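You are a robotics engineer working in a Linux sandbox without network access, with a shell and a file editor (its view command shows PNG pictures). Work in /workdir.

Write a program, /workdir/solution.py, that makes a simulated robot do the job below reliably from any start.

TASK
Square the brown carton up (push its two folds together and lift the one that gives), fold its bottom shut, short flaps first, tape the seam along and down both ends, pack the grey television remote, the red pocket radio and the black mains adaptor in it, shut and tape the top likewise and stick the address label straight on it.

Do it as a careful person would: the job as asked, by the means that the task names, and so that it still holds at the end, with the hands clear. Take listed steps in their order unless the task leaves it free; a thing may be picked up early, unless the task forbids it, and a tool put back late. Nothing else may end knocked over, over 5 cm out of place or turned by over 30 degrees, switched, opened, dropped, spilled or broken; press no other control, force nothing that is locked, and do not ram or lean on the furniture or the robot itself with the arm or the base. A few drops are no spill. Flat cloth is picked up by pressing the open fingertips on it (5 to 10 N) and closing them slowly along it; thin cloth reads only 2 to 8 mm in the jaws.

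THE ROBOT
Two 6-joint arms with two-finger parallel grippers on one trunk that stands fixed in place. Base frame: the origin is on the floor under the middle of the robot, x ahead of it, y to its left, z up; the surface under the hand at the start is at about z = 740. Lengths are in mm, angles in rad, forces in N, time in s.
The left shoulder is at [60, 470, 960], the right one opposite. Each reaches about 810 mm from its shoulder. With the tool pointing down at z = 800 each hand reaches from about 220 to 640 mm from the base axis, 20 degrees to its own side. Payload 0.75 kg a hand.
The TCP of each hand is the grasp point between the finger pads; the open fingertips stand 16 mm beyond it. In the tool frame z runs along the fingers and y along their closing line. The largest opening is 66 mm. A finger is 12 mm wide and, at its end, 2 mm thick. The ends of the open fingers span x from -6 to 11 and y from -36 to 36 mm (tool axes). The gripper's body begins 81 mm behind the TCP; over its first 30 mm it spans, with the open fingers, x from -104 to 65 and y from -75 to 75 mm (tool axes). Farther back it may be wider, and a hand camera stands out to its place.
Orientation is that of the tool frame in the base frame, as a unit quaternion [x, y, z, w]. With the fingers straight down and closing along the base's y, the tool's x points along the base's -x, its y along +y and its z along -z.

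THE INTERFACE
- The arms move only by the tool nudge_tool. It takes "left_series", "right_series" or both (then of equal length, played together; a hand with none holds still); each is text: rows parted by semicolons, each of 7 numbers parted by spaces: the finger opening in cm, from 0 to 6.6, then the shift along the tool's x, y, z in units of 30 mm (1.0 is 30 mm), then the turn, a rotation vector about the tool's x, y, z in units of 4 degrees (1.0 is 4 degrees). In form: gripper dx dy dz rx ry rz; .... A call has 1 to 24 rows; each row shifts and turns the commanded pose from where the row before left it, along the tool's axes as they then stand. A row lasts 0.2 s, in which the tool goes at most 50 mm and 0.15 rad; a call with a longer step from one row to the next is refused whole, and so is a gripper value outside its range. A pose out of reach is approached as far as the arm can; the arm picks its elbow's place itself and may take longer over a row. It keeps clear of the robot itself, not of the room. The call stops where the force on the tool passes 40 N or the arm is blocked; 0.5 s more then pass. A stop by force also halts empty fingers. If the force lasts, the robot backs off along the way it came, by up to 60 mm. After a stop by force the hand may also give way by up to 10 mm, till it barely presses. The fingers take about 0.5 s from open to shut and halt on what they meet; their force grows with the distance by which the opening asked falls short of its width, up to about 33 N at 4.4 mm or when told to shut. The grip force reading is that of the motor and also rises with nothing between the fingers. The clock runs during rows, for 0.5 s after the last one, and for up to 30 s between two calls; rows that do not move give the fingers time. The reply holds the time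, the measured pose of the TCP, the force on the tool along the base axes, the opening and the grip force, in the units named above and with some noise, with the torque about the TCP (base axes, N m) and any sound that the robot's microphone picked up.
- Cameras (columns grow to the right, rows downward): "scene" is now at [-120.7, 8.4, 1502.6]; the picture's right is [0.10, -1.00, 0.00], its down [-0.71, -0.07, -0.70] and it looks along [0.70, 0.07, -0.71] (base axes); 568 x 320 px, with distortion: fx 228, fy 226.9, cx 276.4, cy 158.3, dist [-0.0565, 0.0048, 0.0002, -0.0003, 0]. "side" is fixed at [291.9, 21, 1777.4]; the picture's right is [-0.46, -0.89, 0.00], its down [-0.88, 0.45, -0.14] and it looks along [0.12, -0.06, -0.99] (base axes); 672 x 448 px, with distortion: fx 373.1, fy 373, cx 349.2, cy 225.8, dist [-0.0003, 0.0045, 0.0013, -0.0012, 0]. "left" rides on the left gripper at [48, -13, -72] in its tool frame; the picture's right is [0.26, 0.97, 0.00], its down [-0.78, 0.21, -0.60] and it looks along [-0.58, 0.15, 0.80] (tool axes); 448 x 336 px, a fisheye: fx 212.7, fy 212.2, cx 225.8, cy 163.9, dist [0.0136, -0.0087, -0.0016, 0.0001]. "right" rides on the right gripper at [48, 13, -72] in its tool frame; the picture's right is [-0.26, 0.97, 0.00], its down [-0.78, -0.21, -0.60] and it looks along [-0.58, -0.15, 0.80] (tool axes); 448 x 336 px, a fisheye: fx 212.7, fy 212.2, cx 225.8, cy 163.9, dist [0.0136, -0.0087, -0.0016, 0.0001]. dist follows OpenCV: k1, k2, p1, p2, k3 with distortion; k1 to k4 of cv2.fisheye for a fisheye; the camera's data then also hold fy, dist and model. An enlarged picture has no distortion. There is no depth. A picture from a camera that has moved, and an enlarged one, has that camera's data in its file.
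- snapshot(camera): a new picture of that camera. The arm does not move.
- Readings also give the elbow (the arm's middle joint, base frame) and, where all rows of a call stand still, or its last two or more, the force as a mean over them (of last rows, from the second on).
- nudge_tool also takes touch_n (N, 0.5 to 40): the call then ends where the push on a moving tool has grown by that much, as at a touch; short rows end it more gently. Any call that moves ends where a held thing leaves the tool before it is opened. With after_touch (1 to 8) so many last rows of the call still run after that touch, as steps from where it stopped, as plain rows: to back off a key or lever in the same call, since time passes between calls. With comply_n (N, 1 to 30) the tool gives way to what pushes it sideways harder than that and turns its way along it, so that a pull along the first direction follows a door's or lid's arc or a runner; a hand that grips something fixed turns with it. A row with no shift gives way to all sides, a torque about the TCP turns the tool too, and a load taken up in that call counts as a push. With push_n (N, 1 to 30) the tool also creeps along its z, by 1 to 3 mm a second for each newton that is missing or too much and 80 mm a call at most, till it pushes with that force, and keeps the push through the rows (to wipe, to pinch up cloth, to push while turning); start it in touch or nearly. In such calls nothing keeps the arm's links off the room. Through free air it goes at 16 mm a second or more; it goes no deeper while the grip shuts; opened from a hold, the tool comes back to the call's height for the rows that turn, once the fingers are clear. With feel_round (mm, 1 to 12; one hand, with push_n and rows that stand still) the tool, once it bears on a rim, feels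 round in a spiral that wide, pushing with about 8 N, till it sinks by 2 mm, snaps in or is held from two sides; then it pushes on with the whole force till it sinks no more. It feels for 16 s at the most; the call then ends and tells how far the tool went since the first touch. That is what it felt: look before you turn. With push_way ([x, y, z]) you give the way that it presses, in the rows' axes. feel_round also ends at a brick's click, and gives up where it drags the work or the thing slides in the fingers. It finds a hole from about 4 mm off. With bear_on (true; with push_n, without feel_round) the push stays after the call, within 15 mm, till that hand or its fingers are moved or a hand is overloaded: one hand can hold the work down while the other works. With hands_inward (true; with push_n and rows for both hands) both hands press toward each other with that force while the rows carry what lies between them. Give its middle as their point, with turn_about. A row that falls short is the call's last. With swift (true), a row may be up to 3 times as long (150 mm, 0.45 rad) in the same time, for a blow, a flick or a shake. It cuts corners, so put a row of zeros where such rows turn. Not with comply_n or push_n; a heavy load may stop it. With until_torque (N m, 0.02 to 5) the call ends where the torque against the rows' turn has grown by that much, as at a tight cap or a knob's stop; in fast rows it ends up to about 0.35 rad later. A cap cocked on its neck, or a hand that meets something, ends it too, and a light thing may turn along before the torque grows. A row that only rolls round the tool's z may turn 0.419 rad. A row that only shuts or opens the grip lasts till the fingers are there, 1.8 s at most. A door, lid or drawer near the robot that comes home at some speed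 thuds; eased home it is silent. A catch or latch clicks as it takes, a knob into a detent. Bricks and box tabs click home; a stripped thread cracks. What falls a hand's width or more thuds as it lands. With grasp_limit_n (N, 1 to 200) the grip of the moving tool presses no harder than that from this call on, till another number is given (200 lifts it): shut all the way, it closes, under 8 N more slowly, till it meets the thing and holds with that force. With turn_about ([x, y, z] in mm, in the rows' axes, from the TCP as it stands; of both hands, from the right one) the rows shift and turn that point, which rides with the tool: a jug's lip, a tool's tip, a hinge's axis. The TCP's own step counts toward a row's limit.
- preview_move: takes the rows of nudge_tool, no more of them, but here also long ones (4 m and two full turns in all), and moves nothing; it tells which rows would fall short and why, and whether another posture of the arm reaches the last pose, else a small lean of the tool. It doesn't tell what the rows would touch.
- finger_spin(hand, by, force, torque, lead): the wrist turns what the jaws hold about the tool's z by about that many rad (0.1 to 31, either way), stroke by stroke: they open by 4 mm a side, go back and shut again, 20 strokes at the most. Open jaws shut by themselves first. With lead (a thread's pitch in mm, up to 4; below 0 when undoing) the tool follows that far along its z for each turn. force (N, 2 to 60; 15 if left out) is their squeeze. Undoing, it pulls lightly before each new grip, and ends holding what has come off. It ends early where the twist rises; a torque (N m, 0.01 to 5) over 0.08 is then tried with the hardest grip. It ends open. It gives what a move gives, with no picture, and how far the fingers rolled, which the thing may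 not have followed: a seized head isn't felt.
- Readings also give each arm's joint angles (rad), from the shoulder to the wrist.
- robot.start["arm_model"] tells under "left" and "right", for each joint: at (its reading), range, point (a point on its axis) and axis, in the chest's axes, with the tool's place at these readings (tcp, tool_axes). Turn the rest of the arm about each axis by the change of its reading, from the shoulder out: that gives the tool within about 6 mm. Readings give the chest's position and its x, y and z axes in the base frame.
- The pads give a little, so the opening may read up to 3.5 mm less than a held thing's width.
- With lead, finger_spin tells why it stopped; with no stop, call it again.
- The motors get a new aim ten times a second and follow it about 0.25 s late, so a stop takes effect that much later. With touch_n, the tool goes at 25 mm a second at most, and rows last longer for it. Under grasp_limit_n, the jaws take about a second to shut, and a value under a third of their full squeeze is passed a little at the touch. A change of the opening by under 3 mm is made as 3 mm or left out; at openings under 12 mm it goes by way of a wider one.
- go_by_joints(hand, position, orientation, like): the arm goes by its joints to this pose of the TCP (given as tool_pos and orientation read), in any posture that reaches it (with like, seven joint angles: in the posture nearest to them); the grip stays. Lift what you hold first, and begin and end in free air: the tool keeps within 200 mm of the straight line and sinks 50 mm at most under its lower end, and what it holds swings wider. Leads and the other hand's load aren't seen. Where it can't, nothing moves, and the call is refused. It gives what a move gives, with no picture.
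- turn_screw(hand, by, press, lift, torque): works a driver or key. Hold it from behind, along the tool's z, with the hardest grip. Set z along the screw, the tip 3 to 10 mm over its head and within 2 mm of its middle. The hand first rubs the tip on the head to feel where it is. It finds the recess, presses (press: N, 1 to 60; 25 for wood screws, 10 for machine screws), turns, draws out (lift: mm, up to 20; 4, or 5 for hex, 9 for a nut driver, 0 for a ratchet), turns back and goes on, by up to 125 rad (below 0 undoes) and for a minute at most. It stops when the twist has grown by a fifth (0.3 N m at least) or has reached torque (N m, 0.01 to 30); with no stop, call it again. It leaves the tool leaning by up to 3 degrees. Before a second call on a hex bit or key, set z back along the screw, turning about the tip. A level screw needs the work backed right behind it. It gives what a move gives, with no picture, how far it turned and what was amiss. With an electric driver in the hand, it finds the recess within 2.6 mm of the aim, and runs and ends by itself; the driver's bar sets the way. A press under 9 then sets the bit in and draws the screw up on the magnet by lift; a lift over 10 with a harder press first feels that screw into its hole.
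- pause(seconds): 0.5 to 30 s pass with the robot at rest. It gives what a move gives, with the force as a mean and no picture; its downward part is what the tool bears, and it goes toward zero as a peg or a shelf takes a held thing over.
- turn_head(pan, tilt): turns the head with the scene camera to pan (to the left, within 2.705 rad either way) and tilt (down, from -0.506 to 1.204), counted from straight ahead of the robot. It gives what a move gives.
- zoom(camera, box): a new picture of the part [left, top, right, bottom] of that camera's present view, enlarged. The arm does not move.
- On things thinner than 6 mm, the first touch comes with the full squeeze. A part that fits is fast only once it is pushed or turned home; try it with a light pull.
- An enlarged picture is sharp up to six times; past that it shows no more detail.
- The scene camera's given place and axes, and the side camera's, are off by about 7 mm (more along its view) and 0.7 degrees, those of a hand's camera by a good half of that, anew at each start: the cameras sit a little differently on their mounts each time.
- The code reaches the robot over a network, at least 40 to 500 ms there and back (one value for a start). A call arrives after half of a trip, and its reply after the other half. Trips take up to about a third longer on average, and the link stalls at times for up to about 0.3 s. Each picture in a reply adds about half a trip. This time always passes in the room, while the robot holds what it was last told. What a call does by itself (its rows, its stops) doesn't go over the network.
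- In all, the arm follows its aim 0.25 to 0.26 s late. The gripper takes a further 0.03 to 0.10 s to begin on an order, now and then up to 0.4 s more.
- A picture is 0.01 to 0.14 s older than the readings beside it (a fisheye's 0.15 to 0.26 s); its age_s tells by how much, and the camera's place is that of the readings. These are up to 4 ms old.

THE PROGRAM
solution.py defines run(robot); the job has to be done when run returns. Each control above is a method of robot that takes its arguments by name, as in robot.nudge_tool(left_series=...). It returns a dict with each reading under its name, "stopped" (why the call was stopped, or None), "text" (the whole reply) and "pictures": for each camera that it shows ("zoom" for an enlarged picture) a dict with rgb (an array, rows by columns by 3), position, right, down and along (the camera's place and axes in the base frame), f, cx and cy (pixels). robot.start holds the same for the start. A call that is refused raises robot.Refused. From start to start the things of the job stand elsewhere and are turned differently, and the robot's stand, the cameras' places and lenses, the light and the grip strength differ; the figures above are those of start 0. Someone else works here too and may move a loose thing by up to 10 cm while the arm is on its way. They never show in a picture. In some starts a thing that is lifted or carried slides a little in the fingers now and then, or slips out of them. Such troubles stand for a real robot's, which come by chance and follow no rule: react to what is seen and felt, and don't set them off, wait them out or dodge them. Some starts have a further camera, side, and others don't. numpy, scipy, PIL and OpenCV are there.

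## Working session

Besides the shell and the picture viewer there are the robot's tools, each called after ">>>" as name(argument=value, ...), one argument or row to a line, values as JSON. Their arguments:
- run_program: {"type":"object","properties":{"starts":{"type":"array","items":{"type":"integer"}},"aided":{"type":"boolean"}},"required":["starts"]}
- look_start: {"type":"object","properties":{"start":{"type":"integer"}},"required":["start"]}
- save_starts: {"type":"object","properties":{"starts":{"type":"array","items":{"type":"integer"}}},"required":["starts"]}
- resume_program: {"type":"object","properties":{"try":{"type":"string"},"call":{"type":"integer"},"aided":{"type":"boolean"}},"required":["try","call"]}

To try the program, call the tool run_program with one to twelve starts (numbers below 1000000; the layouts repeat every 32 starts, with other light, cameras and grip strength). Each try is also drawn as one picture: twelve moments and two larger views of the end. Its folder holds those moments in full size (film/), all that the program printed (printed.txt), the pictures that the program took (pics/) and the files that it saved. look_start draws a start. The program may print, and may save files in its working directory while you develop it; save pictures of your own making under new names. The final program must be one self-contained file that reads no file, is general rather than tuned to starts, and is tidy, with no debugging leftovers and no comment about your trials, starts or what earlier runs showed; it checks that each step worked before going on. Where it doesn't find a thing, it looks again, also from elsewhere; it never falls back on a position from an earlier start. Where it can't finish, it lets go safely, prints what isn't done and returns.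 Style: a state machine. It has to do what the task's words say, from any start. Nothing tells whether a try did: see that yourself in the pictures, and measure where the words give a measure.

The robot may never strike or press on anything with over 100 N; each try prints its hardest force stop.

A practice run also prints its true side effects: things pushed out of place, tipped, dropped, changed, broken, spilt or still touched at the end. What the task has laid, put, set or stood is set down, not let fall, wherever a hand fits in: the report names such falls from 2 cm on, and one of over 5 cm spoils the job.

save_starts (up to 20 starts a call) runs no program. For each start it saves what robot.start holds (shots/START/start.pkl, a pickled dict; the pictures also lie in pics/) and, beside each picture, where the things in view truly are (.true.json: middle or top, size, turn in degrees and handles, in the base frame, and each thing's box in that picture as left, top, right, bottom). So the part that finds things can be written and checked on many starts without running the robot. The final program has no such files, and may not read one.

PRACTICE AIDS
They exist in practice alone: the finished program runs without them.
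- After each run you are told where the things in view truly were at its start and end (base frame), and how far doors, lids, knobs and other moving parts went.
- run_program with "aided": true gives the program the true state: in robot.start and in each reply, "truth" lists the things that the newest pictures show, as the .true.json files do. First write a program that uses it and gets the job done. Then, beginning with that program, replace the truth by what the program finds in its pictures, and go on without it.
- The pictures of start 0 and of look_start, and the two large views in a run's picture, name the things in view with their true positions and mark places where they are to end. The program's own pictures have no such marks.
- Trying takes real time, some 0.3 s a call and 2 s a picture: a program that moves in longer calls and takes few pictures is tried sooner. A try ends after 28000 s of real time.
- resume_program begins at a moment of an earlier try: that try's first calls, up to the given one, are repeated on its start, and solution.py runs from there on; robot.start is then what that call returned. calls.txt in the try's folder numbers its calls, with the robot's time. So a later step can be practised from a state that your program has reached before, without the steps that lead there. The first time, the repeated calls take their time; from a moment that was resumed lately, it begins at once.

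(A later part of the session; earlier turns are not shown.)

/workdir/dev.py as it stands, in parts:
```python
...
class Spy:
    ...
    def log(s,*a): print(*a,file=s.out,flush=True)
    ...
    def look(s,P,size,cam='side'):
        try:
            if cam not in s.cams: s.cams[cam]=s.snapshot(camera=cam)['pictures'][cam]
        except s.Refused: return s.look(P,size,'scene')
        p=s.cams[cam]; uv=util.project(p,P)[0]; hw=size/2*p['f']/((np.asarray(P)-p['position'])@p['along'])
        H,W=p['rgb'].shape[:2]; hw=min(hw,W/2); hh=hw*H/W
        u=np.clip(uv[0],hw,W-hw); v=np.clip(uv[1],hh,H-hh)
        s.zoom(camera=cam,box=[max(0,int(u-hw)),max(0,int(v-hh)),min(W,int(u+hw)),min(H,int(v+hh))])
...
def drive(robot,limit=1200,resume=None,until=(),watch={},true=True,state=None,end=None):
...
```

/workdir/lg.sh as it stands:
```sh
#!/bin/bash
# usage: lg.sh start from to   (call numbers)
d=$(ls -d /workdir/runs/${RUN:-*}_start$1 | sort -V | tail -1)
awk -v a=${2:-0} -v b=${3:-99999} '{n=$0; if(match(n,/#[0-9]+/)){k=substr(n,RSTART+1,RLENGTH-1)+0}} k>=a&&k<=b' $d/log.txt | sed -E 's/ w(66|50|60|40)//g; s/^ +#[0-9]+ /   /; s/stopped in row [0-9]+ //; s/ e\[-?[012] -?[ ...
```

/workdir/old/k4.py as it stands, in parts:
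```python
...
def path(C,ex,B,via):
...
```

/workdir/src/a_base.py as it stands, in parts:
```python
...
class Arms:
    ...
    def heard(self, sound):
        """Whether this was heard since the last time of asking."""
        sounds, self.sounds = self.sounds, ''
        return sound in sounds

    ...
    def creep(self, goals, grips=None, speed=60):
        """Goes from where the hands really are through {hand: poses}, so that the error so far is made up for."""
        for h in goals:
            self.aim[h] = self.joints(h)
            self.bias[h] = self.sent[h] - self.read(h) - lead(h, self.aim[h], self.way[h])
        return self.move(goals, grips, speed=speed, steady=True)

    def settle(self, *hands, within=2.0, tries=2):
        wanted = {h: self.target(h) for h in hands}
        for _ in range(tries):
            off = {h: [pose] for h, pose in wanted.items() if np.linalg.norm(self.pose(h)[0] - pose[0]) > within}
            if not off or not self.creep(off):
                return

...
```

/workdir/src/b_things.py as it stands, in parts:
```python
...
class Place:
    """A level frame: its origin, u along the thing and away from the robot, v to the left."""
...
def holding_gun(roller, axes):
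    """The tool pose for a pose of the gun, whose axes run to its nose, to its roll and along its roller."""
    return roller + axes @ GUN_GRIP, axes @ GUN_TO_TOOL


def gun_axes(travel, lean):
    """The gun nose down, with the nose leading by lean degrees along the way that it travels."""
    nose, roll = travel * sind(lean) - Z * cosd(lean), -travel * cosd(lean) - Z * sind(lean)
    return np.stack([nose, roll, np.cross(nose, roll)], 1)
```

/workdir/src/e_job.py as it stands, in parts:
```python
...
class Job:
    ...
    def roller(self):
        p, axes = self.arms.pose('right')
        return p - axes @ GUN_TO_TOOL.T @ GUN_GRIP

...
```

View /workdir/m.png

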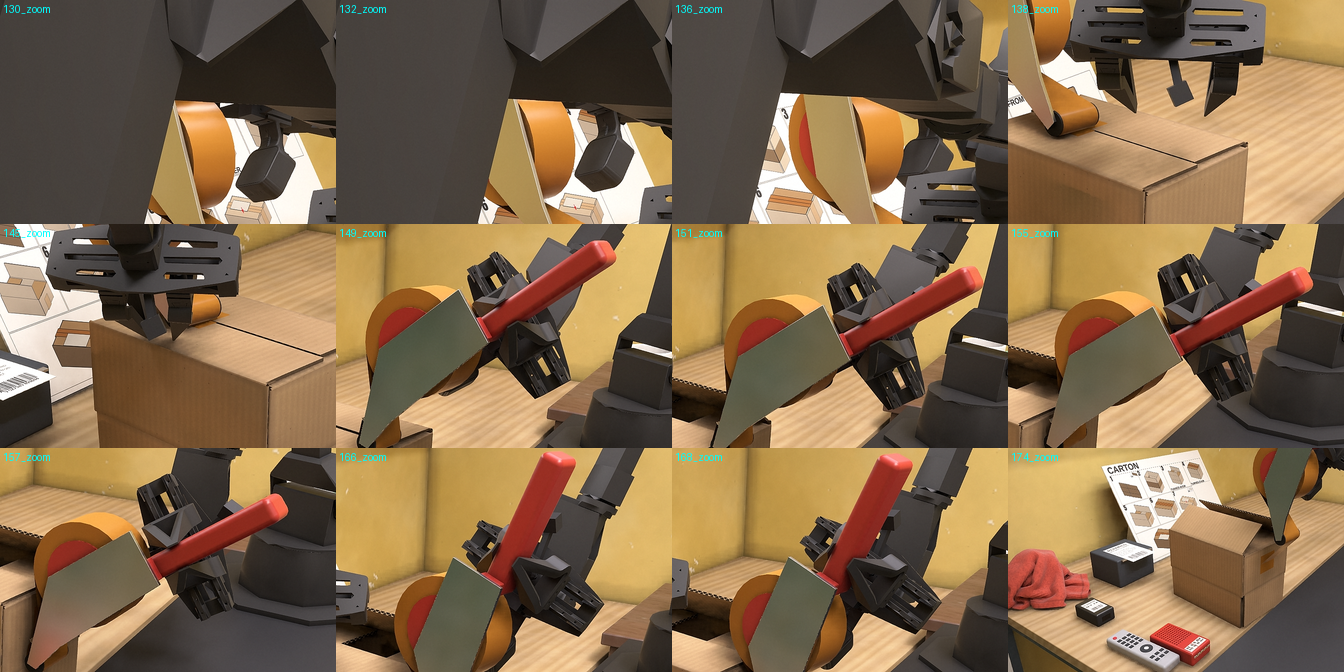

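```bash
cd /workdir; ls runs/030_start13/film; python3 - <<'EOF'
import cv2,glob,numpy as np
d='runs/030_start13/'
fs=sorted(glob.glob(d+'pics/*zoom.png'))
a=cv2.imread(d+'pics/138_zoom.png'); b=cv2.imread(fs[-1]); print(a.shape,fs[-1])
cv2.imwrite('m.png',np.hstack([a,b]))
EOF
```

```text
00_0s.png
01_16s.png
02_39s.png
03_64s.png
04_81s.png
05_99s.png
06_118s.png
07_142s.png
08_159s.png
09_184s.png
10_216s.png
11_244s.png
(448, 672, 3) runs/030_start13/pics/185_zoom.png
```

View /workdir/m.png

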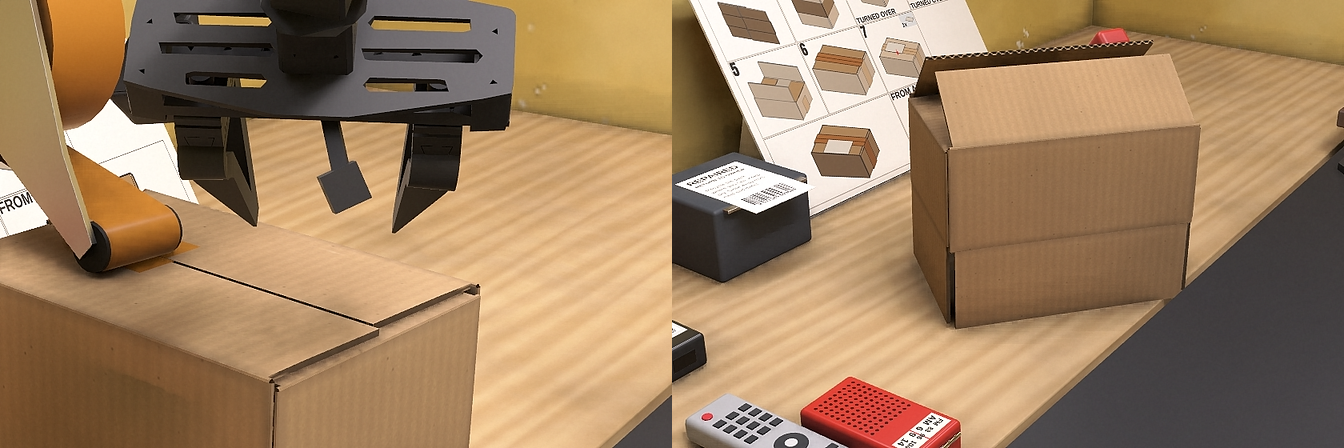

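```bash
cd /workdir; cat > solution.py <<'EOF'
import sys; sys.path.insert(0,'/workdir')
from dev import *
def test(S,j):
    A=j.arms; j.box=Place([0,0,TABLE-3.5],0)
    def gun(x,y,up,tilt,lean=18): return holding_gun(np.array([x,y,TABLE+up]),rot(X,tilt)@gun_axes(-X,lean))
    for y,tilt in ((-370,0),(-440,-4),(-510,-8)):
        A.go('right',gun(540,y,45,tilt)); A.creep({'right':[gun(540,y,30,tilt)]}); A.settle('right')
        A.go('right',gun(540,y,10,tilt),steady=True,speed=40); z=j.roller()[2]-TABLE; S.log('contact',z)
        for k,d in enumerate((5,10,15,22)):
            A.go('right',gun(540-50*k-5,y,z-d,tilt),gun(540-50*k-50,y,z-d,tilt),steady=True,speed=50)
        for lean in (35,45,55):
            A.go('right',gun(340,y,z-15,tilt,lean),steady=True,spin=25)
            if A.heard('snap'): break
        A.go('right',gun(340,y,120,tilt))
    A.go('right',gun(340,-620,200,0)); S.look((440,-440,740),420,'scene')
def run(robot):
    drive(robot,400,(30,93),until=('tape',),end=test)
EOF
```

```text
(no output)
```

>>> resume_program(
  try="030_start13",
  call=93,
  aided=true,
)

```text
start 13: the program ran to its end; ended at 198 s after 15 calls; force stops 0; side effects: parcel back bottom is still touched; parcel front bottom is still touched; parcel gun is still touched; picture: runs/031_start13/film.png
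truly, at the start (base frame, mm): brown carton middle [383.0, -131.0, 742.0], turned -88.0 degrees; grey television remote middle [367.0, 111.0, 750.0], turned -88.0 degrees; brown carton inside top [343.0, -132.0, 818.0], turned -88.0 degrees; red pocket radio middle [323.0, 44.0, 754.0], turned 89.0 degrees; black mains adaptor middle [545.0, 80.0, 755.0], turned -90.0 degrees; address label middle [629.0, -100.0, 815.0], turned -90.0 degrees; brown carton back wall middle [388.0, -280.0, 751.0], turned to 178.0 degrees (shut 90.0, open 0.0); brown carton back bottom flap middle [304.0, -283.0, 751.0], turned to 0.0 degrees (shut 90.0, open 0.0); brown carton front bottom flap middle [299.0, -133.0, 742.0], turned to 0.0 degrees (shut 90.0, open 0.0); brown carton left wall middle [381.0, -96.0, 748.0], turned to 2.0 degrees (shut 90.0, open 0.0); brown carton back top flap middle [471.0, -278.0, 751.0], turned to 0.0 degrees (shut 90.0, open 0.0); brown carton right bottom flap middle [309.0, -318.0, 744.0], turned to -0.0 degrees (shut 90.0, open 0.0); brown carton left bottom flap middle [302.0, -98.0, 748.0], turned to 0.0 degrees (shut 90.0, open 0.0); brown carton front top flap middle [466.0, -128.0, 742.0], turned to 0.0 degrees (shut 90.0, open 0.0); brown carton left top flap middle [461.0, -93.0, 748.0], turned to 0.0 degrees (shut 90.0, open 0.0); label feeder middle [655.0, -100.0, 777.0], turned -90.0 degrees
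truly, at the end (base frame, mm): brown carton middle [371.0, -81.0, 861.0], turned 172.0 degrees; grey television remote middle [367.0, 111.0, 750.0], turned -88.0 degrees; brown carton inside top [360.0, -157.0, 901.0], turned 172.0 degrees; red pocket radio middle [321.0, 58.0, 754.0], turned 92.0 degrees; black mains adaptor middle [545.0, 80.0, 755.0], turned -90.0 degrees; address label middle [629.0, -100.0, 815.0], turned -90.0 degrees; brown carton right bottom flap middle [290.0, -146.0, 903.0], turned to 90.2 degrees (shut 90.0, open 0.0); brown carton right wall middle [252.0, -142.0, 861.0], turned to 91.8 degrees (shut 90.0, open 0.0); red tape gun middle [634.0, -418.0, 883.0], turned -172.0 degrees; brown carton front bottom flap middle [366.0, -119.0, 907.0], turned to 90.3 degrees (shut 90.0, open 0.0); brown carton back bottom flap middle [359.0, -196.0, 907.0], turned to 90.3 degrees (shut 90.0, open 0.0); brown carton back wall middle [354.0, -234.0, 861.0], turned to 88.2 degrees (shut 90.0, open 0.0); brown carton right top flap middle [252.0, -142.0, 781.0], turned to 0.1 degrees (shut 90.0, open 0.0); carton leaflet middle [738.0, -380.0, 873.0], turned -90.0 degrees; brown carton front top flap middle [371.0, -83.0, 778.0], turned to 3.2 degrees (shut 90.0, open 0.0); brown carton back top flap middle [354.0, -235.0, 778.0], turned to -1.2 degrees (shut 90.0, open 0.0)
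truly, parts that move: brown carton back wall turns from 90 (shut) to 0 (open) degrees: 178 at the start, 88.2 to 178 on the way, 88.2 at the end; brown carton back bottom flap turns from 90 (shut) to 0 (open) degrees: 0 at the start, 0 to 90.3 on the way, 90.3 at the end; brown carton front bottom flap turns from 90 (shut) to 0 (open) degrees: 0 at the start, 0 to 90.3 on the way, 90.3 at the end; brown carton left wall turns from 90 (shut) to 0 (open) degrees: 2 at the start, 2 to 91.8 on the way, 91.8 at the end; brown carton back top flap turns from 90 (shut) to 0 (open) degrees: 0 at the start, -1.5 to 0 on the way, -1.2 at the end; brown carton right bottom flap turns from 90 (shut) to 0 (open) degrees: -0 at the start, -0 to 90.2 on the way, 90.2 at the end; brown carton left bottom flap turns from 90 (shut) to 0 (open) degrees: 0 at the start, 0 to 90.2 on the way, 90.2 at the end; brown carton front top flap turns from 90 (shut) to 0 (open) degrees: 0 at the start, 0 to 3.5 on the way, 3.2 at the end
```

```bash
cd /workdir; ./lg.sh 13 93 | sed 's/||.*//; s/ ? / /'; cp $(ls runs/031_start13/pics/*zoom.png | sort -V | tail -1) m.png
```

```text
#94 gun[5 0 -14] a-1 |R[537 -370 41] e[-1 2 -6] F[-25 3 3] w22 
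#95 gun[5 -1 -14] a-1 |R[541 -368 29] F[-25 3 4] w22
#96 gun[5 -1 -15] a-1 |R[541 -372 30] F[-23 5 4] w22
#97 gun[5 -0 -14] a-1 |R[540 -371 29] F[15 -4 -8] w22
#98 gun[4 -1 -14] a-1 |R[538 -370 17] e[-0 -1 6] F[-24 4 11] w22 
contact 17.12157796435463
#99 gun[4 -2 -12] a-1 |R[485 -371 17] e[-1 -2 3] F[20 -1 -9] w22
#100 gun[4 -2 -10] a-1 |R[439 -368 16] e[2 -0 7] F[15 -2 -6] w22
#101 gun[2 -11 -9] a-4 |R[387 -368 12] e[2 -1 7] F[14 -2 -6] w22
#102 gun[-2 -20 -8] a-6 |R[336 -369 6] e[3 -1 6] F[12 -1 -4] w23
#103 gun[-1 -16 -9] a-5 |R[341 -369 4] F[-11 1 7] w23
#104 gun[-2 -19 -8] a-6 |R[346 -370 22] e[6 -3 20] F[-11 -0 25] w23
#105 gun[-5 -30 -9] a-9 |R[357 -369 34] e[16 -5 34] F[-7 2 36] w24 
#106 gun[5 4 -10] a1 |R[334 -370 114] e[-3 1 -8] F[13 -1 -12] w22 
#107 gun[3 4 -13] a0 |R[535 -440 39] e[-2 2 -8] F[-26 6 5] w22
#108 gun[3 4 -13] a0 |R[540 -439 30] F[-27 7 4] w22
Traceback (most recent call last):job.Trouble: the right hand does not reach [ 630. -421.  917.]
```

View /workdir/m.png

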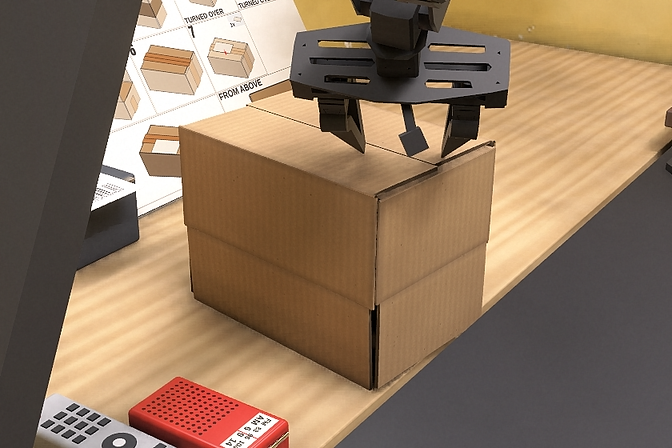

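```bash
cd /workdir && ls && cat src/a_base.py src/b_things.py
```

```text
__pycache__
cal
dev.py
dry.py
lag
last.sh
lay.py
lg.sh
lib.py
m.png
m2.png
mont.py
old
pics
plot.py
runs
shots
solution.py
src
start0
state
sub.py
summary.txt
t.py
tidy.sh
util.py
"""Squares, folds, tapes, packs, closes and labels a carton with two arms. Lengths in mm, base frame."""
import cv2
import numpy as np
from scipy.spatial.transform import Rotation

# ---------------------------------------------------------------- geometry

DEG = np.pi / 180
X, Y, Z = np.eye(3)
TABLE = 740.0
HANDS = ('left', 'right')


class Trouble(Exception):
    """A step did not work out."""


def unit(v):
    return np.asarray(v, float) / np.linalg.norm(v)


def sind(a):
    return np.sin(a * DEG)


def cosd(a):
    return np.cos(a * DEG)


def rot(axis, degrees):
    return Rotation.from_rotvec(unit(axis) * degrees * DEG).as_matrix()


def heading(degrees):
    return np.array([cosd(degrees), sind(degrees), 0.0])


def azimuth(v):
    return np.arctan2(v[1], v[0]) / DEG


def wrap(a, period=360):
    return (a + period / 2) % period - period / 2


def at_height(p, z):
    return np.array([p[0], p[1], z], float)


def frame(z, y):
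    """Tool axes with the fingers along z, closing as nearly as possible along y."""
    z = unit(z)
    y = unit(y - z * (y @ z))
    return np.stack([np.cross(y, z), y, z], 1)


def leaning(towards, tilt, closing):
    """Tool axes with the fingers down, their tips leading by tilt degrees in a level direction."""
    return frame(-Z * cosd(tilt) + towards * sind(tilt), closing)


def by_tip(tip, axes):
    """The tool pose that puts the fingertips' end at a point."""
    return tip - 16 * axes[:, 2], axes


# ---------------------------------------------------------------- kinematics

UPPER, FORE, TOOL, BEND = 305.9, 300.0, 200.0, 0.1974
LIMITS = np.array([[-3.05, 3.05], [-1.81, 1.22], [0.035, 3.10], [-3.05, 3.05], [-1.83, 2.19], [-3.05, 3.05]])
SHOULDER = {'left': np.array([60.0, 470, 960]), 'right': np.array([60.0, -470, 960])}
SENSE = {'left': np.array([-1.0, 1, 1, -1, 1, -1]), 'right': np.ones(6)}
STIFFNESS = np.array([250.0, 250, 300, 150, 150, 150])
FLANGE = np.array([[0.0, 0, 1], [0, 1, 0], [-1, 0, 0]])
PARK = {'left': np.array([0.25, -0.3, 1.85, 0, 1.55, 0.25]), 'right': np.array([-0.25, -0.3, 1.85, 0, 1.55, -0.25])}


def rx(a):
    c, s = np.cos(a), np.sin(a)
    return np.array([[1, 0, 0], [0, c, -s], [0, s, c]])


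def ry(a):
    c, s = np.cos(a), np.sin(a)
    return np.array([[c, 0, s], [0, 1, 0], [-s, 0, c]])


def rz(a):
    c, s = np.cos(a), np.sin(a)
    return np.array([[c, -s, 0], [s, c, 0], [0, 0, 1]])


def links(hand, q):
    """Elbow, wrist, tool point and tool axes at these joint angles."""
    q = q * SENSE[hand]
    waist = rz(q[0])
    elbow = SHOULDER[hand] + waist @ ry(q[1] + BEND) @ Z * UPPER
    fore = waist @ ry(q[1] + q[2] - np.pi / 2)
    wrist = elbow + fore @ X * FORE
    axes = fore @ rx(q[3]) @ ry(q[4]) @ rx(q[5]) @ FLANGE
    return elbow, wrist, wrist + axes[:, 2] * TOOL, axes


def forward(hand, q):
    return links(hand, q)[2:]


def postures(hand, p, axes, spare=2.0):
    """All joint angles that reach a tool pose with some stretch to spare."""
    w = p - axes[:, 2] * TOOL - SHOULDER[hand]
    d = np.linalg.norm(w)
    if not 40 < d < UPPER + FORE - spare:
        return []
    q0 = np.arctan2(w[1], w[0])
    q1 = np.arctan2(np.hypot(w[0], w[1]), w[2]) - np.arccos((UPPER**2 + d * d - FORE**2) / (2 * UPPER * d)) - BEND
    q2 = np.pi - np.arccos((UPPER**2 + FORE**2 - d * d) / (2 * UPPER * FORE)) + BEND
    m = (rz(q0) @ ry(q1 + q2 - np.pi / 2)).T @ axes @ FLANGE.T
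    found = [np.array([q0, q1, q2, np.arctan2(s * m[1, 0], -s * m[2, 0]), s * np.arccos(np.clip(m[0, 0], -1, 1)),
                       np.arctan2(s * m[0, 1], s * m[0, 2])]) * SENSE[hand] for s in (1, -1)]
    return [q for q in found if np.all(q > LIMITS[:, 0]) and np.all(q < LIMITS[:, 1])]


def solve(hand, p, axes, near=None):
    found = postures(hand, p, axes)
    if not found:
        raise Trouble('the %s hand does not reach %s' % (hand, np.round(p)))
    return min(found, key=lambda q: abs(q[3]) if near is None else abs(q - near).sum())


def straight(hand, q, goals, speed=150, spin=40):
    """Joint angles, one set a row, along straight lines through the goal poses."""
    p, axes = forward(hand, q)
    path = []
    for goal, goal_axes in goals:
        turn = Rotation.from_matrix(axes.T @ goal_axes).as_rotvec()
        rows = max(1, int(np.ceil(5 * max(np.linalg.norm(goal - p) / speed, np.linalg.norm(turn) / DEG / spin) - 1e-6)))
        for k in np.arange(1, rows + 1) / rows:
            step = solve(hand, p + (goal - p) * k, axes @ Rotation.from_rotvec(turn * k).as_matrix(), q)
            if abs(step - q).max() > 1.3:
                raise Trouble('the %s wrist cannot follow to %s' % (hand, np.round(goal)))
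            q = step
            path.append(q)
        p, axes = goal, goal_axes
    return path


def swing(start, end):
    rows = max(2, int(np.ceil((abs(end - start) / [0.09, 0.09, 0.11, 0.15, 0.13, 0.15]).max())))
    return [start + (end - start) * k / rows for k in range(1, rows + 1)]


def lead(hand, q, way):
    """How far the motors' aim must be ahead of joints that turn this way, against friction and the arm's weight."""
    elbow, wrist, p = [(v - SHOULDER[hand])[:2] / 1000 for v in links(hand, q)[:3]]
    load = (0.5 * elbow + 0.9 * wrist + 0.6 * p) @ unit(wrist)
    friction = np.array([3.0, 10 + 9 * load, 8.0, 4.5, 4.0, 4.0])
    return (friction * way + [0, -5.6 - 22.3 * load, -3.7, 0, 0, 0]) / 1000


def tip_of(pose):
    return pose[0] + 16 * pose[1][:, 2]


# ---------------------------------------------------------------- arms

class Arms:
    """Moves the arms in true coordinates, given the joints' offsets.

    aim is where a hand is meant to be and sent is what its motors were told. The two differ by the offsets, by the
    lead against friction and by a bias, which makes up for the error that is left or presses on something.
    """

    def __init__(self, robot):
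        self.robot = robot
        self.reply = robot.start
        self.offset = {h: np.zeros(6) for h in HANDS}
        self.opening = dict.fromkeys(HANDS, 66.0)
        self.sent, self.aim, self.way, self.bias = {}, {}, {}, {}
        self.adrift = set(HANDS)
        self.sounds = ''
        for h in HANDS:
            self.halted(h)

    def halted(self, hand):
        """After a stop the motors aim at where the hand is."""
        self.sent[hand], self.aim[hand] = self.read(hand), self.joints(hand)
        self.way[hand], self.bias[hand] = np.zeros(6), np.zeros(6)

    def call(self, control, **arguments):
        try:
            reply = getattr(self.robot, control)(**arguments)
        except self.robot.Refused as refusal:
            raise Trouble('%s was refused: %s' % (control, refusal))
        if 'left_tool_pos' in reply:
            self.reply = reply
        self.sounds += ''.join(line for line in reply['text'].splitlines() if line.startswith('heard'))
        return reply

    def heard(self, sound):
        """Whether this was heard since the last time of asking."""
        sounds, self.sounds = self.sounds, ''
        return sound in sounds

    def read(self, hand):
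        return np.delete(np.array(self.reply[hand + '_joint angles'], float), 2)

    def joints(self, hand):
        return self.read(hand) + self.offset[hand]

    def pose(self, hand):
        return forward(hand, self.joints(hand))

    def tip(self, hand):
        return tip_of(self.pose(hand))

    def target(self, hand):
        return forward(hand, self.aim[hand])

    def width(self, hand):
        return self.reply[hand + '_width']

    def play(self, paths, grips=None, steady=False, bias=None):
        """Runs joint paths together. The bias fades to the given one, or to none, unless steady. False after a stop."""
        rows = max(map(len, paths.values()))
        told = {}
        for h, path in paths.items():
            final = self.bias[h] if steady else (bias or {}).get(h, np.zeros(6))
            told[h] = [self.sent[h]]
            for i in range(rows):
                q = path[min(i, len(path) - 1)]
                self.way[h] = np.clip(self.way[h] + (q - self.aim[h]) / 0.004, -1, 1)
                self.aim[h] = q
                fade = min(1, (i + 1) / min(rows, 3))
                told[h].append(q - self.offset[h] + lead(h, q, self.way[h]) + self.bias[h] + (final - self.bias[h]) * fade)
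            self.bias[h] = final
        self.opening.update(grips or {})
        steps = []
        for i in range(rows):
            parts = 1
            for h, q in told.items():
                (p0, a0), (p1, a1) = forward(h, q[i]), forward(h, q[i + 1])
                parts = max(parts, int(np.ceil(max(np.linalg.norm(p1 - p0) / 47, abs(q[i + 1] - q[i]).max() / 0.2,
                                                   Rotation.from_matrix(a0.T @ a1).magnitude() / 0.145))))
            steps += [{h: q[i] + (q[i + 1] - q[i]) * k / parts for h, q in told.items()} for k in range(1, parts + 1)]
        for first in range(0, len(steps), 24):
            batch = steps[first:first + 24]
            series = {h + '_series': self.series(h, [step[h] for step in batch]) for h in paths}
            if self.call('nudge_tool', **series)['stopped']:
                for h in paths:
                    self.halted(h)
                return False
            self.sent.update(batch[-1])
        return True

    def series(self, hand, path):
        p, axes = forward(hand, self.sent[hand])
        rows = []
        for q in path:
            p1, axes1 = forward(hand, q)
            step = np.r_[axes.T @ (p1 - p) / 30, Rotation.from_matrix(axes.T @ axes1).as_rotvec() / DEG / 4]
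            rows.append('%.2f ' % (self.opening[hand] / 10) + ' '.join('%.5f' % v for v in step))
            p, axes = p1, axes1
        return ';'.join(rows)

    def move(self, goals, grips=None, speed=150, spin=35, **options):
        """Straight lines through {hand: poses}. Lists of equal length keep in step."""
        legs = {h: [] for h in goals}
        for i in range(max(map(len, goals.values()))):
            leg = {h: straight(h, legs[h][-1] if legs[h] else self.aim[h], [g[min(i, len(g) - 1)]], speed, spin)
                   for h, g in goals.items()}
            rows = max(map(len, leg.values()))
            for h, path in leg.items():
                known = np.array([legs[h][-1] if legs[h] else self.aim[h]] + path)
                when = np.arange(1, rows + 1) / rows * len(path)
                legs[h] += list(np.stack([np.interp(when, np.arange(len(known)), column) for column in known.T], 1))
        return self.play(legs, grips, **options)

    def go(self, hand, *goals, grip=None, **options):
        return self.move({hand: goals}, None if grip is None else {hand: grip}, **options)

    def shift(self, hand, by, **options):
        p, axes = self.target(hand)
        return self.go(hand, (p + by, axes), **options)

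    def fly(self, goals, grips=None):
        """Joint moves through free air to {hand: pose}."""
        return self.play({h: swing(self.aim[h], solve(h, *pose)) for h, pose in goals.items()}, grips)

    def creep(self, goals, grips=None, speed=60):
        """Goes from where the hands really are through {hand: poses}, so that the error so far is made up for."""
        for h in goals:
            self.aim[h] = self.joints(h)
            self.bias[h] = self.sent[h] - self.read(h) - lead(h, self.aim[h], self.way[h])
        return self.move(goals, grips, speed=speed, steady=True)

    def settle(self, *hands, within=2.0, tries=2):
        wanted = {h: self.target(h) for h in hands}
        for _ in range(tries):
            off = {h: [pose] for h, pose in wanted.items() if np.linalg.norm(self.pose(h)[0] - pose[0]) > within}
            if not off or not self.creep(off):
                return

    def press(self, forces):
        """Leans on what the fingertips touch with about {hand: force in N}, for as long as the moves are steady."""
        bias = {}
        for h, force in forces.items():
            q = self.aim[h] = self.joints(h)
            torque = np.array([(tip_of(forward(h, q + step)) - self.tip(h)) @ force for step in np.eye(6) / 1000])
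            self.way[h] = np.clip(self.way[h] + torque, -1, 1)
            bias[h] = torque / STIFFNESS
        return self.play({h: [self.aim[h]] * 3 for h in forces}, bias=bias)

    def grip(self, hand, opening, rows=3):
        return self.play({hand: [self.aim[hand]] * rows}, {hand: opening}, steady=True)

    def park(self, *hands):
        """Swings open hands out of the way. The first time, a move to a given pose makes the motors' aim known."""
        hands = hands or HANDS
        self.play({h: swing(self.aim[h], PARK[h]) for h in hands}, dict.fromkeys(hands, 66))
        for h in self.adrift.intersection(hands):
            sent = PARK[h] - self.offset[h]
            p, axes = forward(h, sent)
            self.call('go_by_joints', hand=h, position=p.tolist(), orientation=Rotation.from_matrix(axes).as_quat().tolist(),
                      like=np.insert(sent, 2, 0).tolist())
            self.halted(h)
            self.sent[h], self.aim[h] = sent, PARK[h]
            self.adrift.remove(h)


# ---------------------------------------------------------------- the things of the job

HALF_LONG, HALF_WIDE = 113.5, 78.5
CARD, WALL, FLAP = 3.5, 92.0, 75.5
ITEMS = {'remote': (150, 44, 20), 'radio': (105, 56, 28), 'adaptor': (76, 46, 30)}
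GUN_GRIP = np.array([-188.0, 34, -7])
GUN_TO_TOOL = np.diag([-1.0, 1, -1]) @ rot(Y, 22)
ROLLER = 12.0


class Place:
    """A level frame: its origin, u along the thing and away from the robot, v to the left."""

    def __init__(self, origin, yaw):
        self.origin = np.array(origin, float)
        self.yaw = yaw
        self.u, self.v = heading(yaw), heading(yaw + 90)

    def at(self, along=0.0, across=0.0, up=0.0):
        return self.origin + along * self.u + across * self.v + up * Z

    def local(self, p):
        return np.array([self.u, self.v, Z]) @ (p - self.origin)


def holding_gun(roller, axes):
    """The tool pose for a pose of the gun, whose axes run to its nose, to its roll and along its roller."""
    return roller + axes @ GUN_GRIP, axes @ GUN_TO_TOOL


def gun_axes(travel, lean):
    """The gun nose down, with the nose leading by lean degrees along the way that it travels."""
    nose, roll = travel * sind(lean) - Z * cosd(lean), -travel * cosd(lean) - Z * sind(lean)
    return np.stack([nose, roll, np.cross(nose, roll)], 1)
```

```bash
cd /workdir && cat src/e_job.py
```

```text
# ---------------------------------------------------------------- the job

class Job:
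    """The state machine. Each state is a method that does one step, checks it and names the next state."""

    def __init__(self, robot):
        self.arms = Arms(robot)
        self.eyes = Eyes(self.arms)
        self.state = 'survey'
        self.upright = False
        self.packed = []
        self.site = self.box = self.gun = None

    def rim(self):
        """The height of the upper long flaps' hinges."""
        return TABLE + WALL + (CARD if self.upright else FLAP)

    def find_box(self):
        self.box = self.eyes.box(self.rim())
        return self.box

    def survey(self):
        self.eyes.calibrate()
        self.arms.park()
        feeder = self.eyes.feeder()
        self.site = Place([feeder.origin[0] - 280, -175, TABLE], -10)
        return 'square'

    def square(self):
        """The left hand backs one fold. The right pushes the other, lifts it and leads it over, past upright."""
        arms, flat = self.arms, self.eyes.flat()
        pusher = leaning(flat.v, 11, flat.v)

        def left(across, up, tilt):
            return by_tip(flat.at(0, 110 + across, up), leaning(-flat.v, tilt, -flat.u))

        def right(across, up):
            return by_tip(flat.at(0, across - 260, up), pusher)

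        def arc(angle, up=0):
            return right((160.5 if angle < 70 else 163.5) - 140 * cosd(angle), 140.5 * sind(angle) + up)

        arms.fly({'left': left(12, 60, 14), 'right': right(-2, 60)}, {'left': 40, 'right': 21})
        arms.move({'left': [left(12, 12, 14)], 'right': [right(-2, 14)]}, speed=80)
        arms.creep({'left': [left(12, -2, 14)], 'right': [right(-2, 1)]})
        arms.go('right', right(22, 1), right(30, 9), right(30, 31), right(32, 41), speed=40, steady=True)
        rise = ((25, 20, 0), (40, 28, 1), (55, 34, 3), (68, 38, 8), (78, 42, 16), (88, 46, 24), (96, 48, 28))
        arms.move({'right': [arc(angle) for angle, _, _ in rise],
                   'left': [left(12 - 0.15 * up, 2 + up, tilt) for _, tilt, up in rise]}, speed=70)
        arms.go('right', arc(96, -5))
        arms.go('left', left(82, 80, 48), left(150, 180, 35))
        arms.go('right', *[arc(angle) for angle in (100, 110, 120, 130)], speed=70)
        arms.call('pause', seconds=7)
        arms.go('right', *[arc(angle, 8) for angle in (120, 110, 100, 90, 80)], speed=60)
        arms.shift('right', 100 * Z - 10 * flat.v)
        arms.park()
        return 'stand'

    def stand(self):
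        """Takes the lying tube by its upper bottom flap and stands it on its top flaps."""
        arms, tube = self.arms, self.eyes.tube()
        pivot, goal = tube.at(121), self.site.at(0, HALF_WIDE)

        def pose(part, tip, back=0):
            axes = rot(Z, tube.yaw + (self.site.yaw - 90 - tube.yaw) * part) @ rot(Y, tip)
            p = pivot + (goal - pivot) * min(1, 1.5 * part) + axes @ [-211 - back, 0, 155.3]
            return p, axes @ frame(rot(Y, 15 - tip / 6) @ X, -Z)

        def raised(pose, by):
            return pose[0] + by * Z, pose[1]

        arms.fly({'right': raised(pose(0, 0, 70), 120)}, {'right': 50})
        arms.go('right', pose(0, 0, 70))
        arms.creep({'right': [pose(0, 0)]}, speed=90)
        arms.grip('right', 0)
        arms.go('right', *[raised(pose(*step), 8) for step in ((0, 15), (0.15, 30), (0.4, 45), (0.65, 58), (0.85, 68), (1, 76))])
        arms.go('right', pose(1, 83))
        arms.creep({'right': [pose(1, 90)]})
        arms.grip('right', 40)
        arms.shift('right', 90 * Z)
        arms.park('right')
        return 'fold_short'

    def fold_short(self):
        for end in (-1, 1):
            self.crease_short(self.find_box(), end)
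            self.arms.park('right')
        return 'fold_long'

    def crease_short(self, box, end):
        """Turns a short flap in by pinching it, lays it flat and then overbends it, so that it stays down."""
        arms, out = self.arms, end * box.u
        lean = 0.12 if end > 0 else 0
        hinge = box.at(110 * end, 8 + 70 * lean, -4.5)

        def axes(tilt):
            return frame(out * sind(tilt) - Z * cosd(tilt) + lean * box.v, -box.u)

        def on_flap(angle, radius, tilt, opening, up=0):
            face = hinge + radius * (Z * cosd(angle) - out * sind(angle)) + CARD * (out * cosd(angle) + Z * sind(angle))
            return by_tip(face - opening / 2 * (out * cosd(tilt) + Z * sind(tilt)) + up * Z, axes(tilt))

        def over(inward, up):
            return by_tip(hinge - inward * out + up * Z, axes(0))

        def creep(*poses, grip=None):
            arms.creep({'right': poses}, None if grip is None else {'right': grip})

        arms.fly({'right': over(0, 100)}, {'right': 50})
        creep(over(-2, 52))
        arms.grip('right', 0)
        creep(*[on_flap(angle, 52, angle, CARD, -1) for angle in (8, 16, 25)])
        creep(*[on_flap(angle, 52, angle, CARD, -2) for angle in (33, 41, 50)])
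        creep(on_flap(53, 52, 42, 24, -2), grip=24)
        creep(on_flap(60, 52, 30, 45, -2), grip=45)
        creep(on_flap(70, 50, 0, 45))
        creep(on_flap(85, 48, 0, 45), on_flap(105, 46, 0, 45))
        arms.go('right', over(60, 30), over(45, 80), over(10, 80), grip=52)
        arms.go('right', over(10, 10), speed=90)
        depth, opening = (20, 32) if self.upright else (23, 21)
        creep(over(12, -depth))
        arms.go('right', over(opening / 2 - 2.5, -depth), grip=opening, steady=True)
        arms.call('pause', seconds=3.5)
        arms.grip('right', 44)
        arms.go('right', over(14, 100))

    def beside_flap(self, box, hand, angle, off=0.0, radius=55):
        """The pose with a fingertip on the outer face of a long flap, or off it."""
        side = 1 if hand == 'left' else -1
        tip = box.at(0, side * (75 - radius * sind(angle) + (9.5 + off) * cosd(angle)), radius * cosd(angle) + CARD * sind(angle))
        if hand == 'right':
            return by_tip(tip, leaning(box.v, 35, box.u))
        axes = self.holder(box)
        return by_tip(tip + 30 * axes[:, 1] - 20 * box.u, axes)

    @staticmethod
    def holder(box):
        """The left hand's axes for work on the carton's lid."""
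        towards = heading(box.yaw - 55)
        return leaning(towards, 40, np.cross(Z, towards))

    def fold_long(self):
        """Both hands fold the long flaps at once. The left then holds them down, a finger on each."""
        arms, box = self.arms, self.find_box()

        def both(*steps):
            return {h: [self.beside_flap(box, h, *step) for step in steps] for h in HANDS}

        first = -40 if self.upright else 0
        clear = {h: poses[0] for h, poses in both((first, 35)).items()}
        arms.fly({h: (p + 50 * Z, axes) for h, (p, axes) in clear.items()}, {'left': 60, 'right': 50})
        arms.move(both((first, 35), (first, 12)))
        for angle in range(first + 20, 81, 20):
            arms.creep(both((angle - 10,), (angle,)), speed=70)
        arms.creep({'left': [self.beside_flap(box, 'left', 82)], 'right': [self.beside_flap(box, 'right', 94)]})
        arms.creep({'left': [by_tip(box.at(-70, 0, 12), self.holder(box))]})
        arms.creep({'left': [by_tip(box.at(-70, 0, 5), self.holder(box))]})
        arms.press({'left': -14 * Z})
        arms.shift('right', 60 * Z - 40 * box.v)
        arms.park('right')
        return 'take_gun'

    def gun_way(self):
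        """Tool poses from the gun lying in its place to the gun hanging nose down just over the table."""
        poses = []
        for part in np.linspace(0, 1, 13):
            axes = rot(Z, self.gun.yaw + (-95 - self.gun.yaw) * part) @ rot(Y, 90 * part)
            roller = self.gun.origin + (np.array([self.site.origin[0] + 55, -440, 0]) - self.gun.origin) * part
            height = TABLE + 30 * cosd(90 * part) + ROLLER * sind(90 * part) + 8 * min(1, 4 * part)
            poses.append(holding_gun(at_height(roller, height), axes))
        return poses

    def take_gun(self):
        arms = self.arms
        self.gun = self.eyes.gun()
        way = self.gun_way()
        p, axes = way[0]
        arms.fly({'right': (p + 90 * Z, axes)}, {'right': 66})
        arms.shift('right', -60 * Z)
        arms.creep({'right': [way[0]]})
        arms.grip('right', 0, rows=4)
        arms.go('right', *way[1:])
        arms.shift('right', 220 * Z)
        return 'tape'

    def roller(self):
        p, axes = self.arms.pose('right')
        return p - axes @ GUN_TO_TOOL.T @ GUN_GRIP

    def tape(self):
        """Rolls the tape up the far end, along the seam and down the near end, and cuts it there."""
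        arms, box = self.arms, self.find_box()
        lid = Place(box.at(up=CARD), box.yaw)

        def gun(along, up, lean):
            return holding_gun(lid.at(along, 0, up), gun_axes(-lid.u, lean))

        def roll(*steps):
            arms.go('right', *[gun(*step) for step in steps], speed=50, spin=25, steady=True)

        def bear(step, index, sign, depth):
            """Pushes on till the roller is held back by depth, and gives the coordinate that does that."""
            step = list(step)
            for _ in range(3):
                roll(step)
                missing = depth - sign * (step[index] - lid.local(self.roller())[2 * index])
                if missing < 2:
                    break
                step[index] += sign * missing
            return step[index]

        out = HALF_LONG + ROLLER
        arms.go('right', gun(out + 28, 70, 18), gun(out + 22, -40, 18))
        arms.creep({'right': [gun(out + 10, -54, 18)]})
        arms.settle('right')
        far = bear((out - 8, -54, 18), 0, -1, 5)
        roll((far, 8, 18))
        roll((far - 2, 20, 18), (HALF_LONG - 4, 20, 18))
        top = bear((HALF_LONG - 10, 5, 18), 1, -1, 7)
        roll((60, top, 18), (40, top, 12))
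        axes = self.holder(box)
        arms.shift('left', 45 * Z)
        arms.go('left', by_tip(lid.at(25, 58, 45), axes), by_tip(lid.at(25, 58, 14), axes), grip=20)
        arms.creep({'left': [by_tip(lid.at(25, 58, 2), axes)]})
        arms.press({'left': -16 * Z})
        roll((-10, top, -10), (-50, top, -30), (-80, top, -45), (5 - HALF_LONG, top, -50))
        level = lid.local(self.roller())[2]
        for beyond in (8, 16, 24):
            roll((-HALF_LONG - beyond, top - 3, -55))
            if lid.local(self.roller())[2] < level - 7:
                break
        arms.creep({'right': [gun(lid.local(self.roller())[0] + 2, -10, -58)]})
        near = bear((12 - out, -14, -58), 0, 1, 6)
        roll((near, -60, -58))
        arms.heard('snap')
        for lean, back in ((-48, 0), (-40, 0), (-33, 3), (-26, 6)):
            roll((near - back, -60, lean))
            if arms.heard('snap'):
                break
        arms.shift('right', -30 * lid.u, speed=50)
        arms.shift('right', 110 * Z)
        arms.shift('left', 70 * Z)
        arms.park('left')
        return 'return_gun'

    def return_gun(self):
        arms = self.arms
        way = self.gun_way()[::-1]
        p, axes = way[0]
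        arms.go('right', (p + (self.rim() + 50 - TABLE) * Z, axes))
        arms.go('right', (p + 15 * Z, axes))
        arms.creep({'right': way[:1]})
        arms.go('right', *way[1:], steady=True)
        arms.grip('right', 66, rows=4)
        arms.shift('right', 90 * Z)
        arms.park('right')
        return 'label' if self.upright else 'turn_over'

    def turn_over(self):
        """The hands press the long walls between them, lift the carton, roll it over and set it down."""
        arms, box = self.arms, self.find_box()
        middle = box.at(up=-70)
        goal = at_height(self.site.origin, 2 * TABLE + FLAP + WALL + CARD - middle[2])

        def hands(*steps):
            poses = {h: [] for h in HANDS}
            for part, up, off in steps:
                turned = rot(Z, box.yaw + (self.site.yaw - box.yaw) * part) @ rot(Y, -180 * part)
                for h, side in (('left', 1), ('right', -1)):
                    tilt = 60 + 60 * part
                    tip = middle + (goal - middle) * part + up * Z + side * (HALF_WIDE + off + 6 * abs(cosd(tilt))) * turned[:, 1]
                    poses[h].append(by_tip(tip, turned @ leaning(-side * Y, tilt, -side * X)))
            return poses

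        arms.fly({h: poses[0] for h, poses in hands((0, 110, 50)).items()}, dict.fromkeys(HANDS, 50))
        arms.move(hands((0, 0, 25)))
        arms.creep(hands((0, 0, 8)))
        arms.move(hands((0, 0, -7)), speed=30, steady=True)
        arms.move(hands((0, 60, -7), *[(part, 75 + 25 * part, -7) for part in np.linspace(0, 1, 13)], (1, 15, -7)), speed=100, spin=30, steady=True)
        arms.move(hands((1, -3, -7)), speed=40, steady=True)
        arms.move(hands((1, -3, 25)), speed=60)
        arms.move(hands((1, 130, 50)))
        arms.park()
        self.upright = True
        return 'spread'

    def spread(self):
        """Bends the long flaps outward, which makes room for the hand."""
        arms, box = self.arms, self.find_box()

        def both(*steps):
            return {h: [self.beside_flap(box, h, *step) for step in steps] for h in HANDS}

        inside = {h: poses[0] for h, poses in both((0, -38)).items()}
        arms.fly({h: (p + 60 * Z, axes) for h, (p, axes) in inside.items()}, {'left': 60, 'right': 50})
        arms.move(both((0, -38)))
        arms.move(both((-15, -22), (-30, -22), (-45, -22, 50), (-60, -30, 45)), speed=60)
        arms.call('pause', seconds=2)
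        arms.move({h: [(arms.target(h)[0] + 110 * Z, arms.target(h)[1])] for h in HANDS})
        arms.park()
        return 'pack'

    def lift_item(self, hand, name, item, tilt=0):
        arms = self.arms
        axes = leaning(item.u, tilt, item.v)
        arms.fly({hand: by_tip(item.at(up=120), axes)}, {hand: 66})
        arms.go(hand, by_tip(item.at(up=45), axes))
        arms.creep({hand: [by_tip(item.at(up=7), axes)]})
        arms.grip(hand, 0, rows=4)
        if abs(arms.width(hand) + 1.5 - ITEMS[name][1]) > 6:
            raise Trouble('the %s is not in the jaws' % name)

    def pack(self):
        arms = self.arms
        items = {name: self.eyes.item(name) for name in ITEMS if name not in self.packed}
        if not items:
            return 'fold_short'
        name = min(items, key=lambda n: np.linalg.norm(items[n].origin - SHOULDER['right']))
        item, box = items[name], self.find_box()
        along, across, tilt = {'remote': (0, 38, 10), 'radio': (-42, -33, 0), 'adaptor': (55, -33, 25)}[name]
        if not postures('right', *by_tip(item.at(up=7), leaning(item.u, tilt, item.v)), spare=15):
            self.lift_item('left', name, item)
            relay = Place([self.site.origin[0] - 30, 10, TABLE], 0)
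            axes = leaning(X, 0, Y)
            arms.shift('left', 50 * Z)
            arms.go('left', by_tip(relay.at(up=57), axes), by_tip(relay.at(up=17), axes))
            arms.creep({'left': [by_tip(relay.at(up=6), axes)]})
            arms.grip('left', 66)
            arms.shift('left', 100 * Z)
            arms.park('left')
            return 'pack'
        self.lift_item('right', name, item, tilt)
        floor = Place(at_height(box.origin, TABLE + 2 * CARD), box.yaw)
        axes = rot(box.u, 15 * np.sign(across)) @ leaning(box.u, tilt, box.v)
        arms.go('right', by_tip(item.at(up=70), leaning(item.u, tilt, item.v)), by_tip(item.at(-20, -45, 200), leaning(item.u, tilt, item.v)),
                by_tip(floor.at(along * 0.7, across * 0.6, 195), axes))
        arms.go('right', by_tip(floor.at(along, across * 0.8, 90), axes), by_tip(floor.at(along, across, 35), axes), speed=90)
        arms.creep({'right': [by_tip(floor.at(along, across, 12), axes)]}, speed=40)
        arms.grip('right', min(66, ITEMS[name][1] + 12))
        arms.go('right', by_tip(floor.at(along, across * 0.8, 60), axes), by_tip(floor.at(along * 0.7, across * 0.6, 195), axes))
        arms.park('right')
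        self.packed.append(name)
        return 'pack'

    def label(self):
        return 'done'
```

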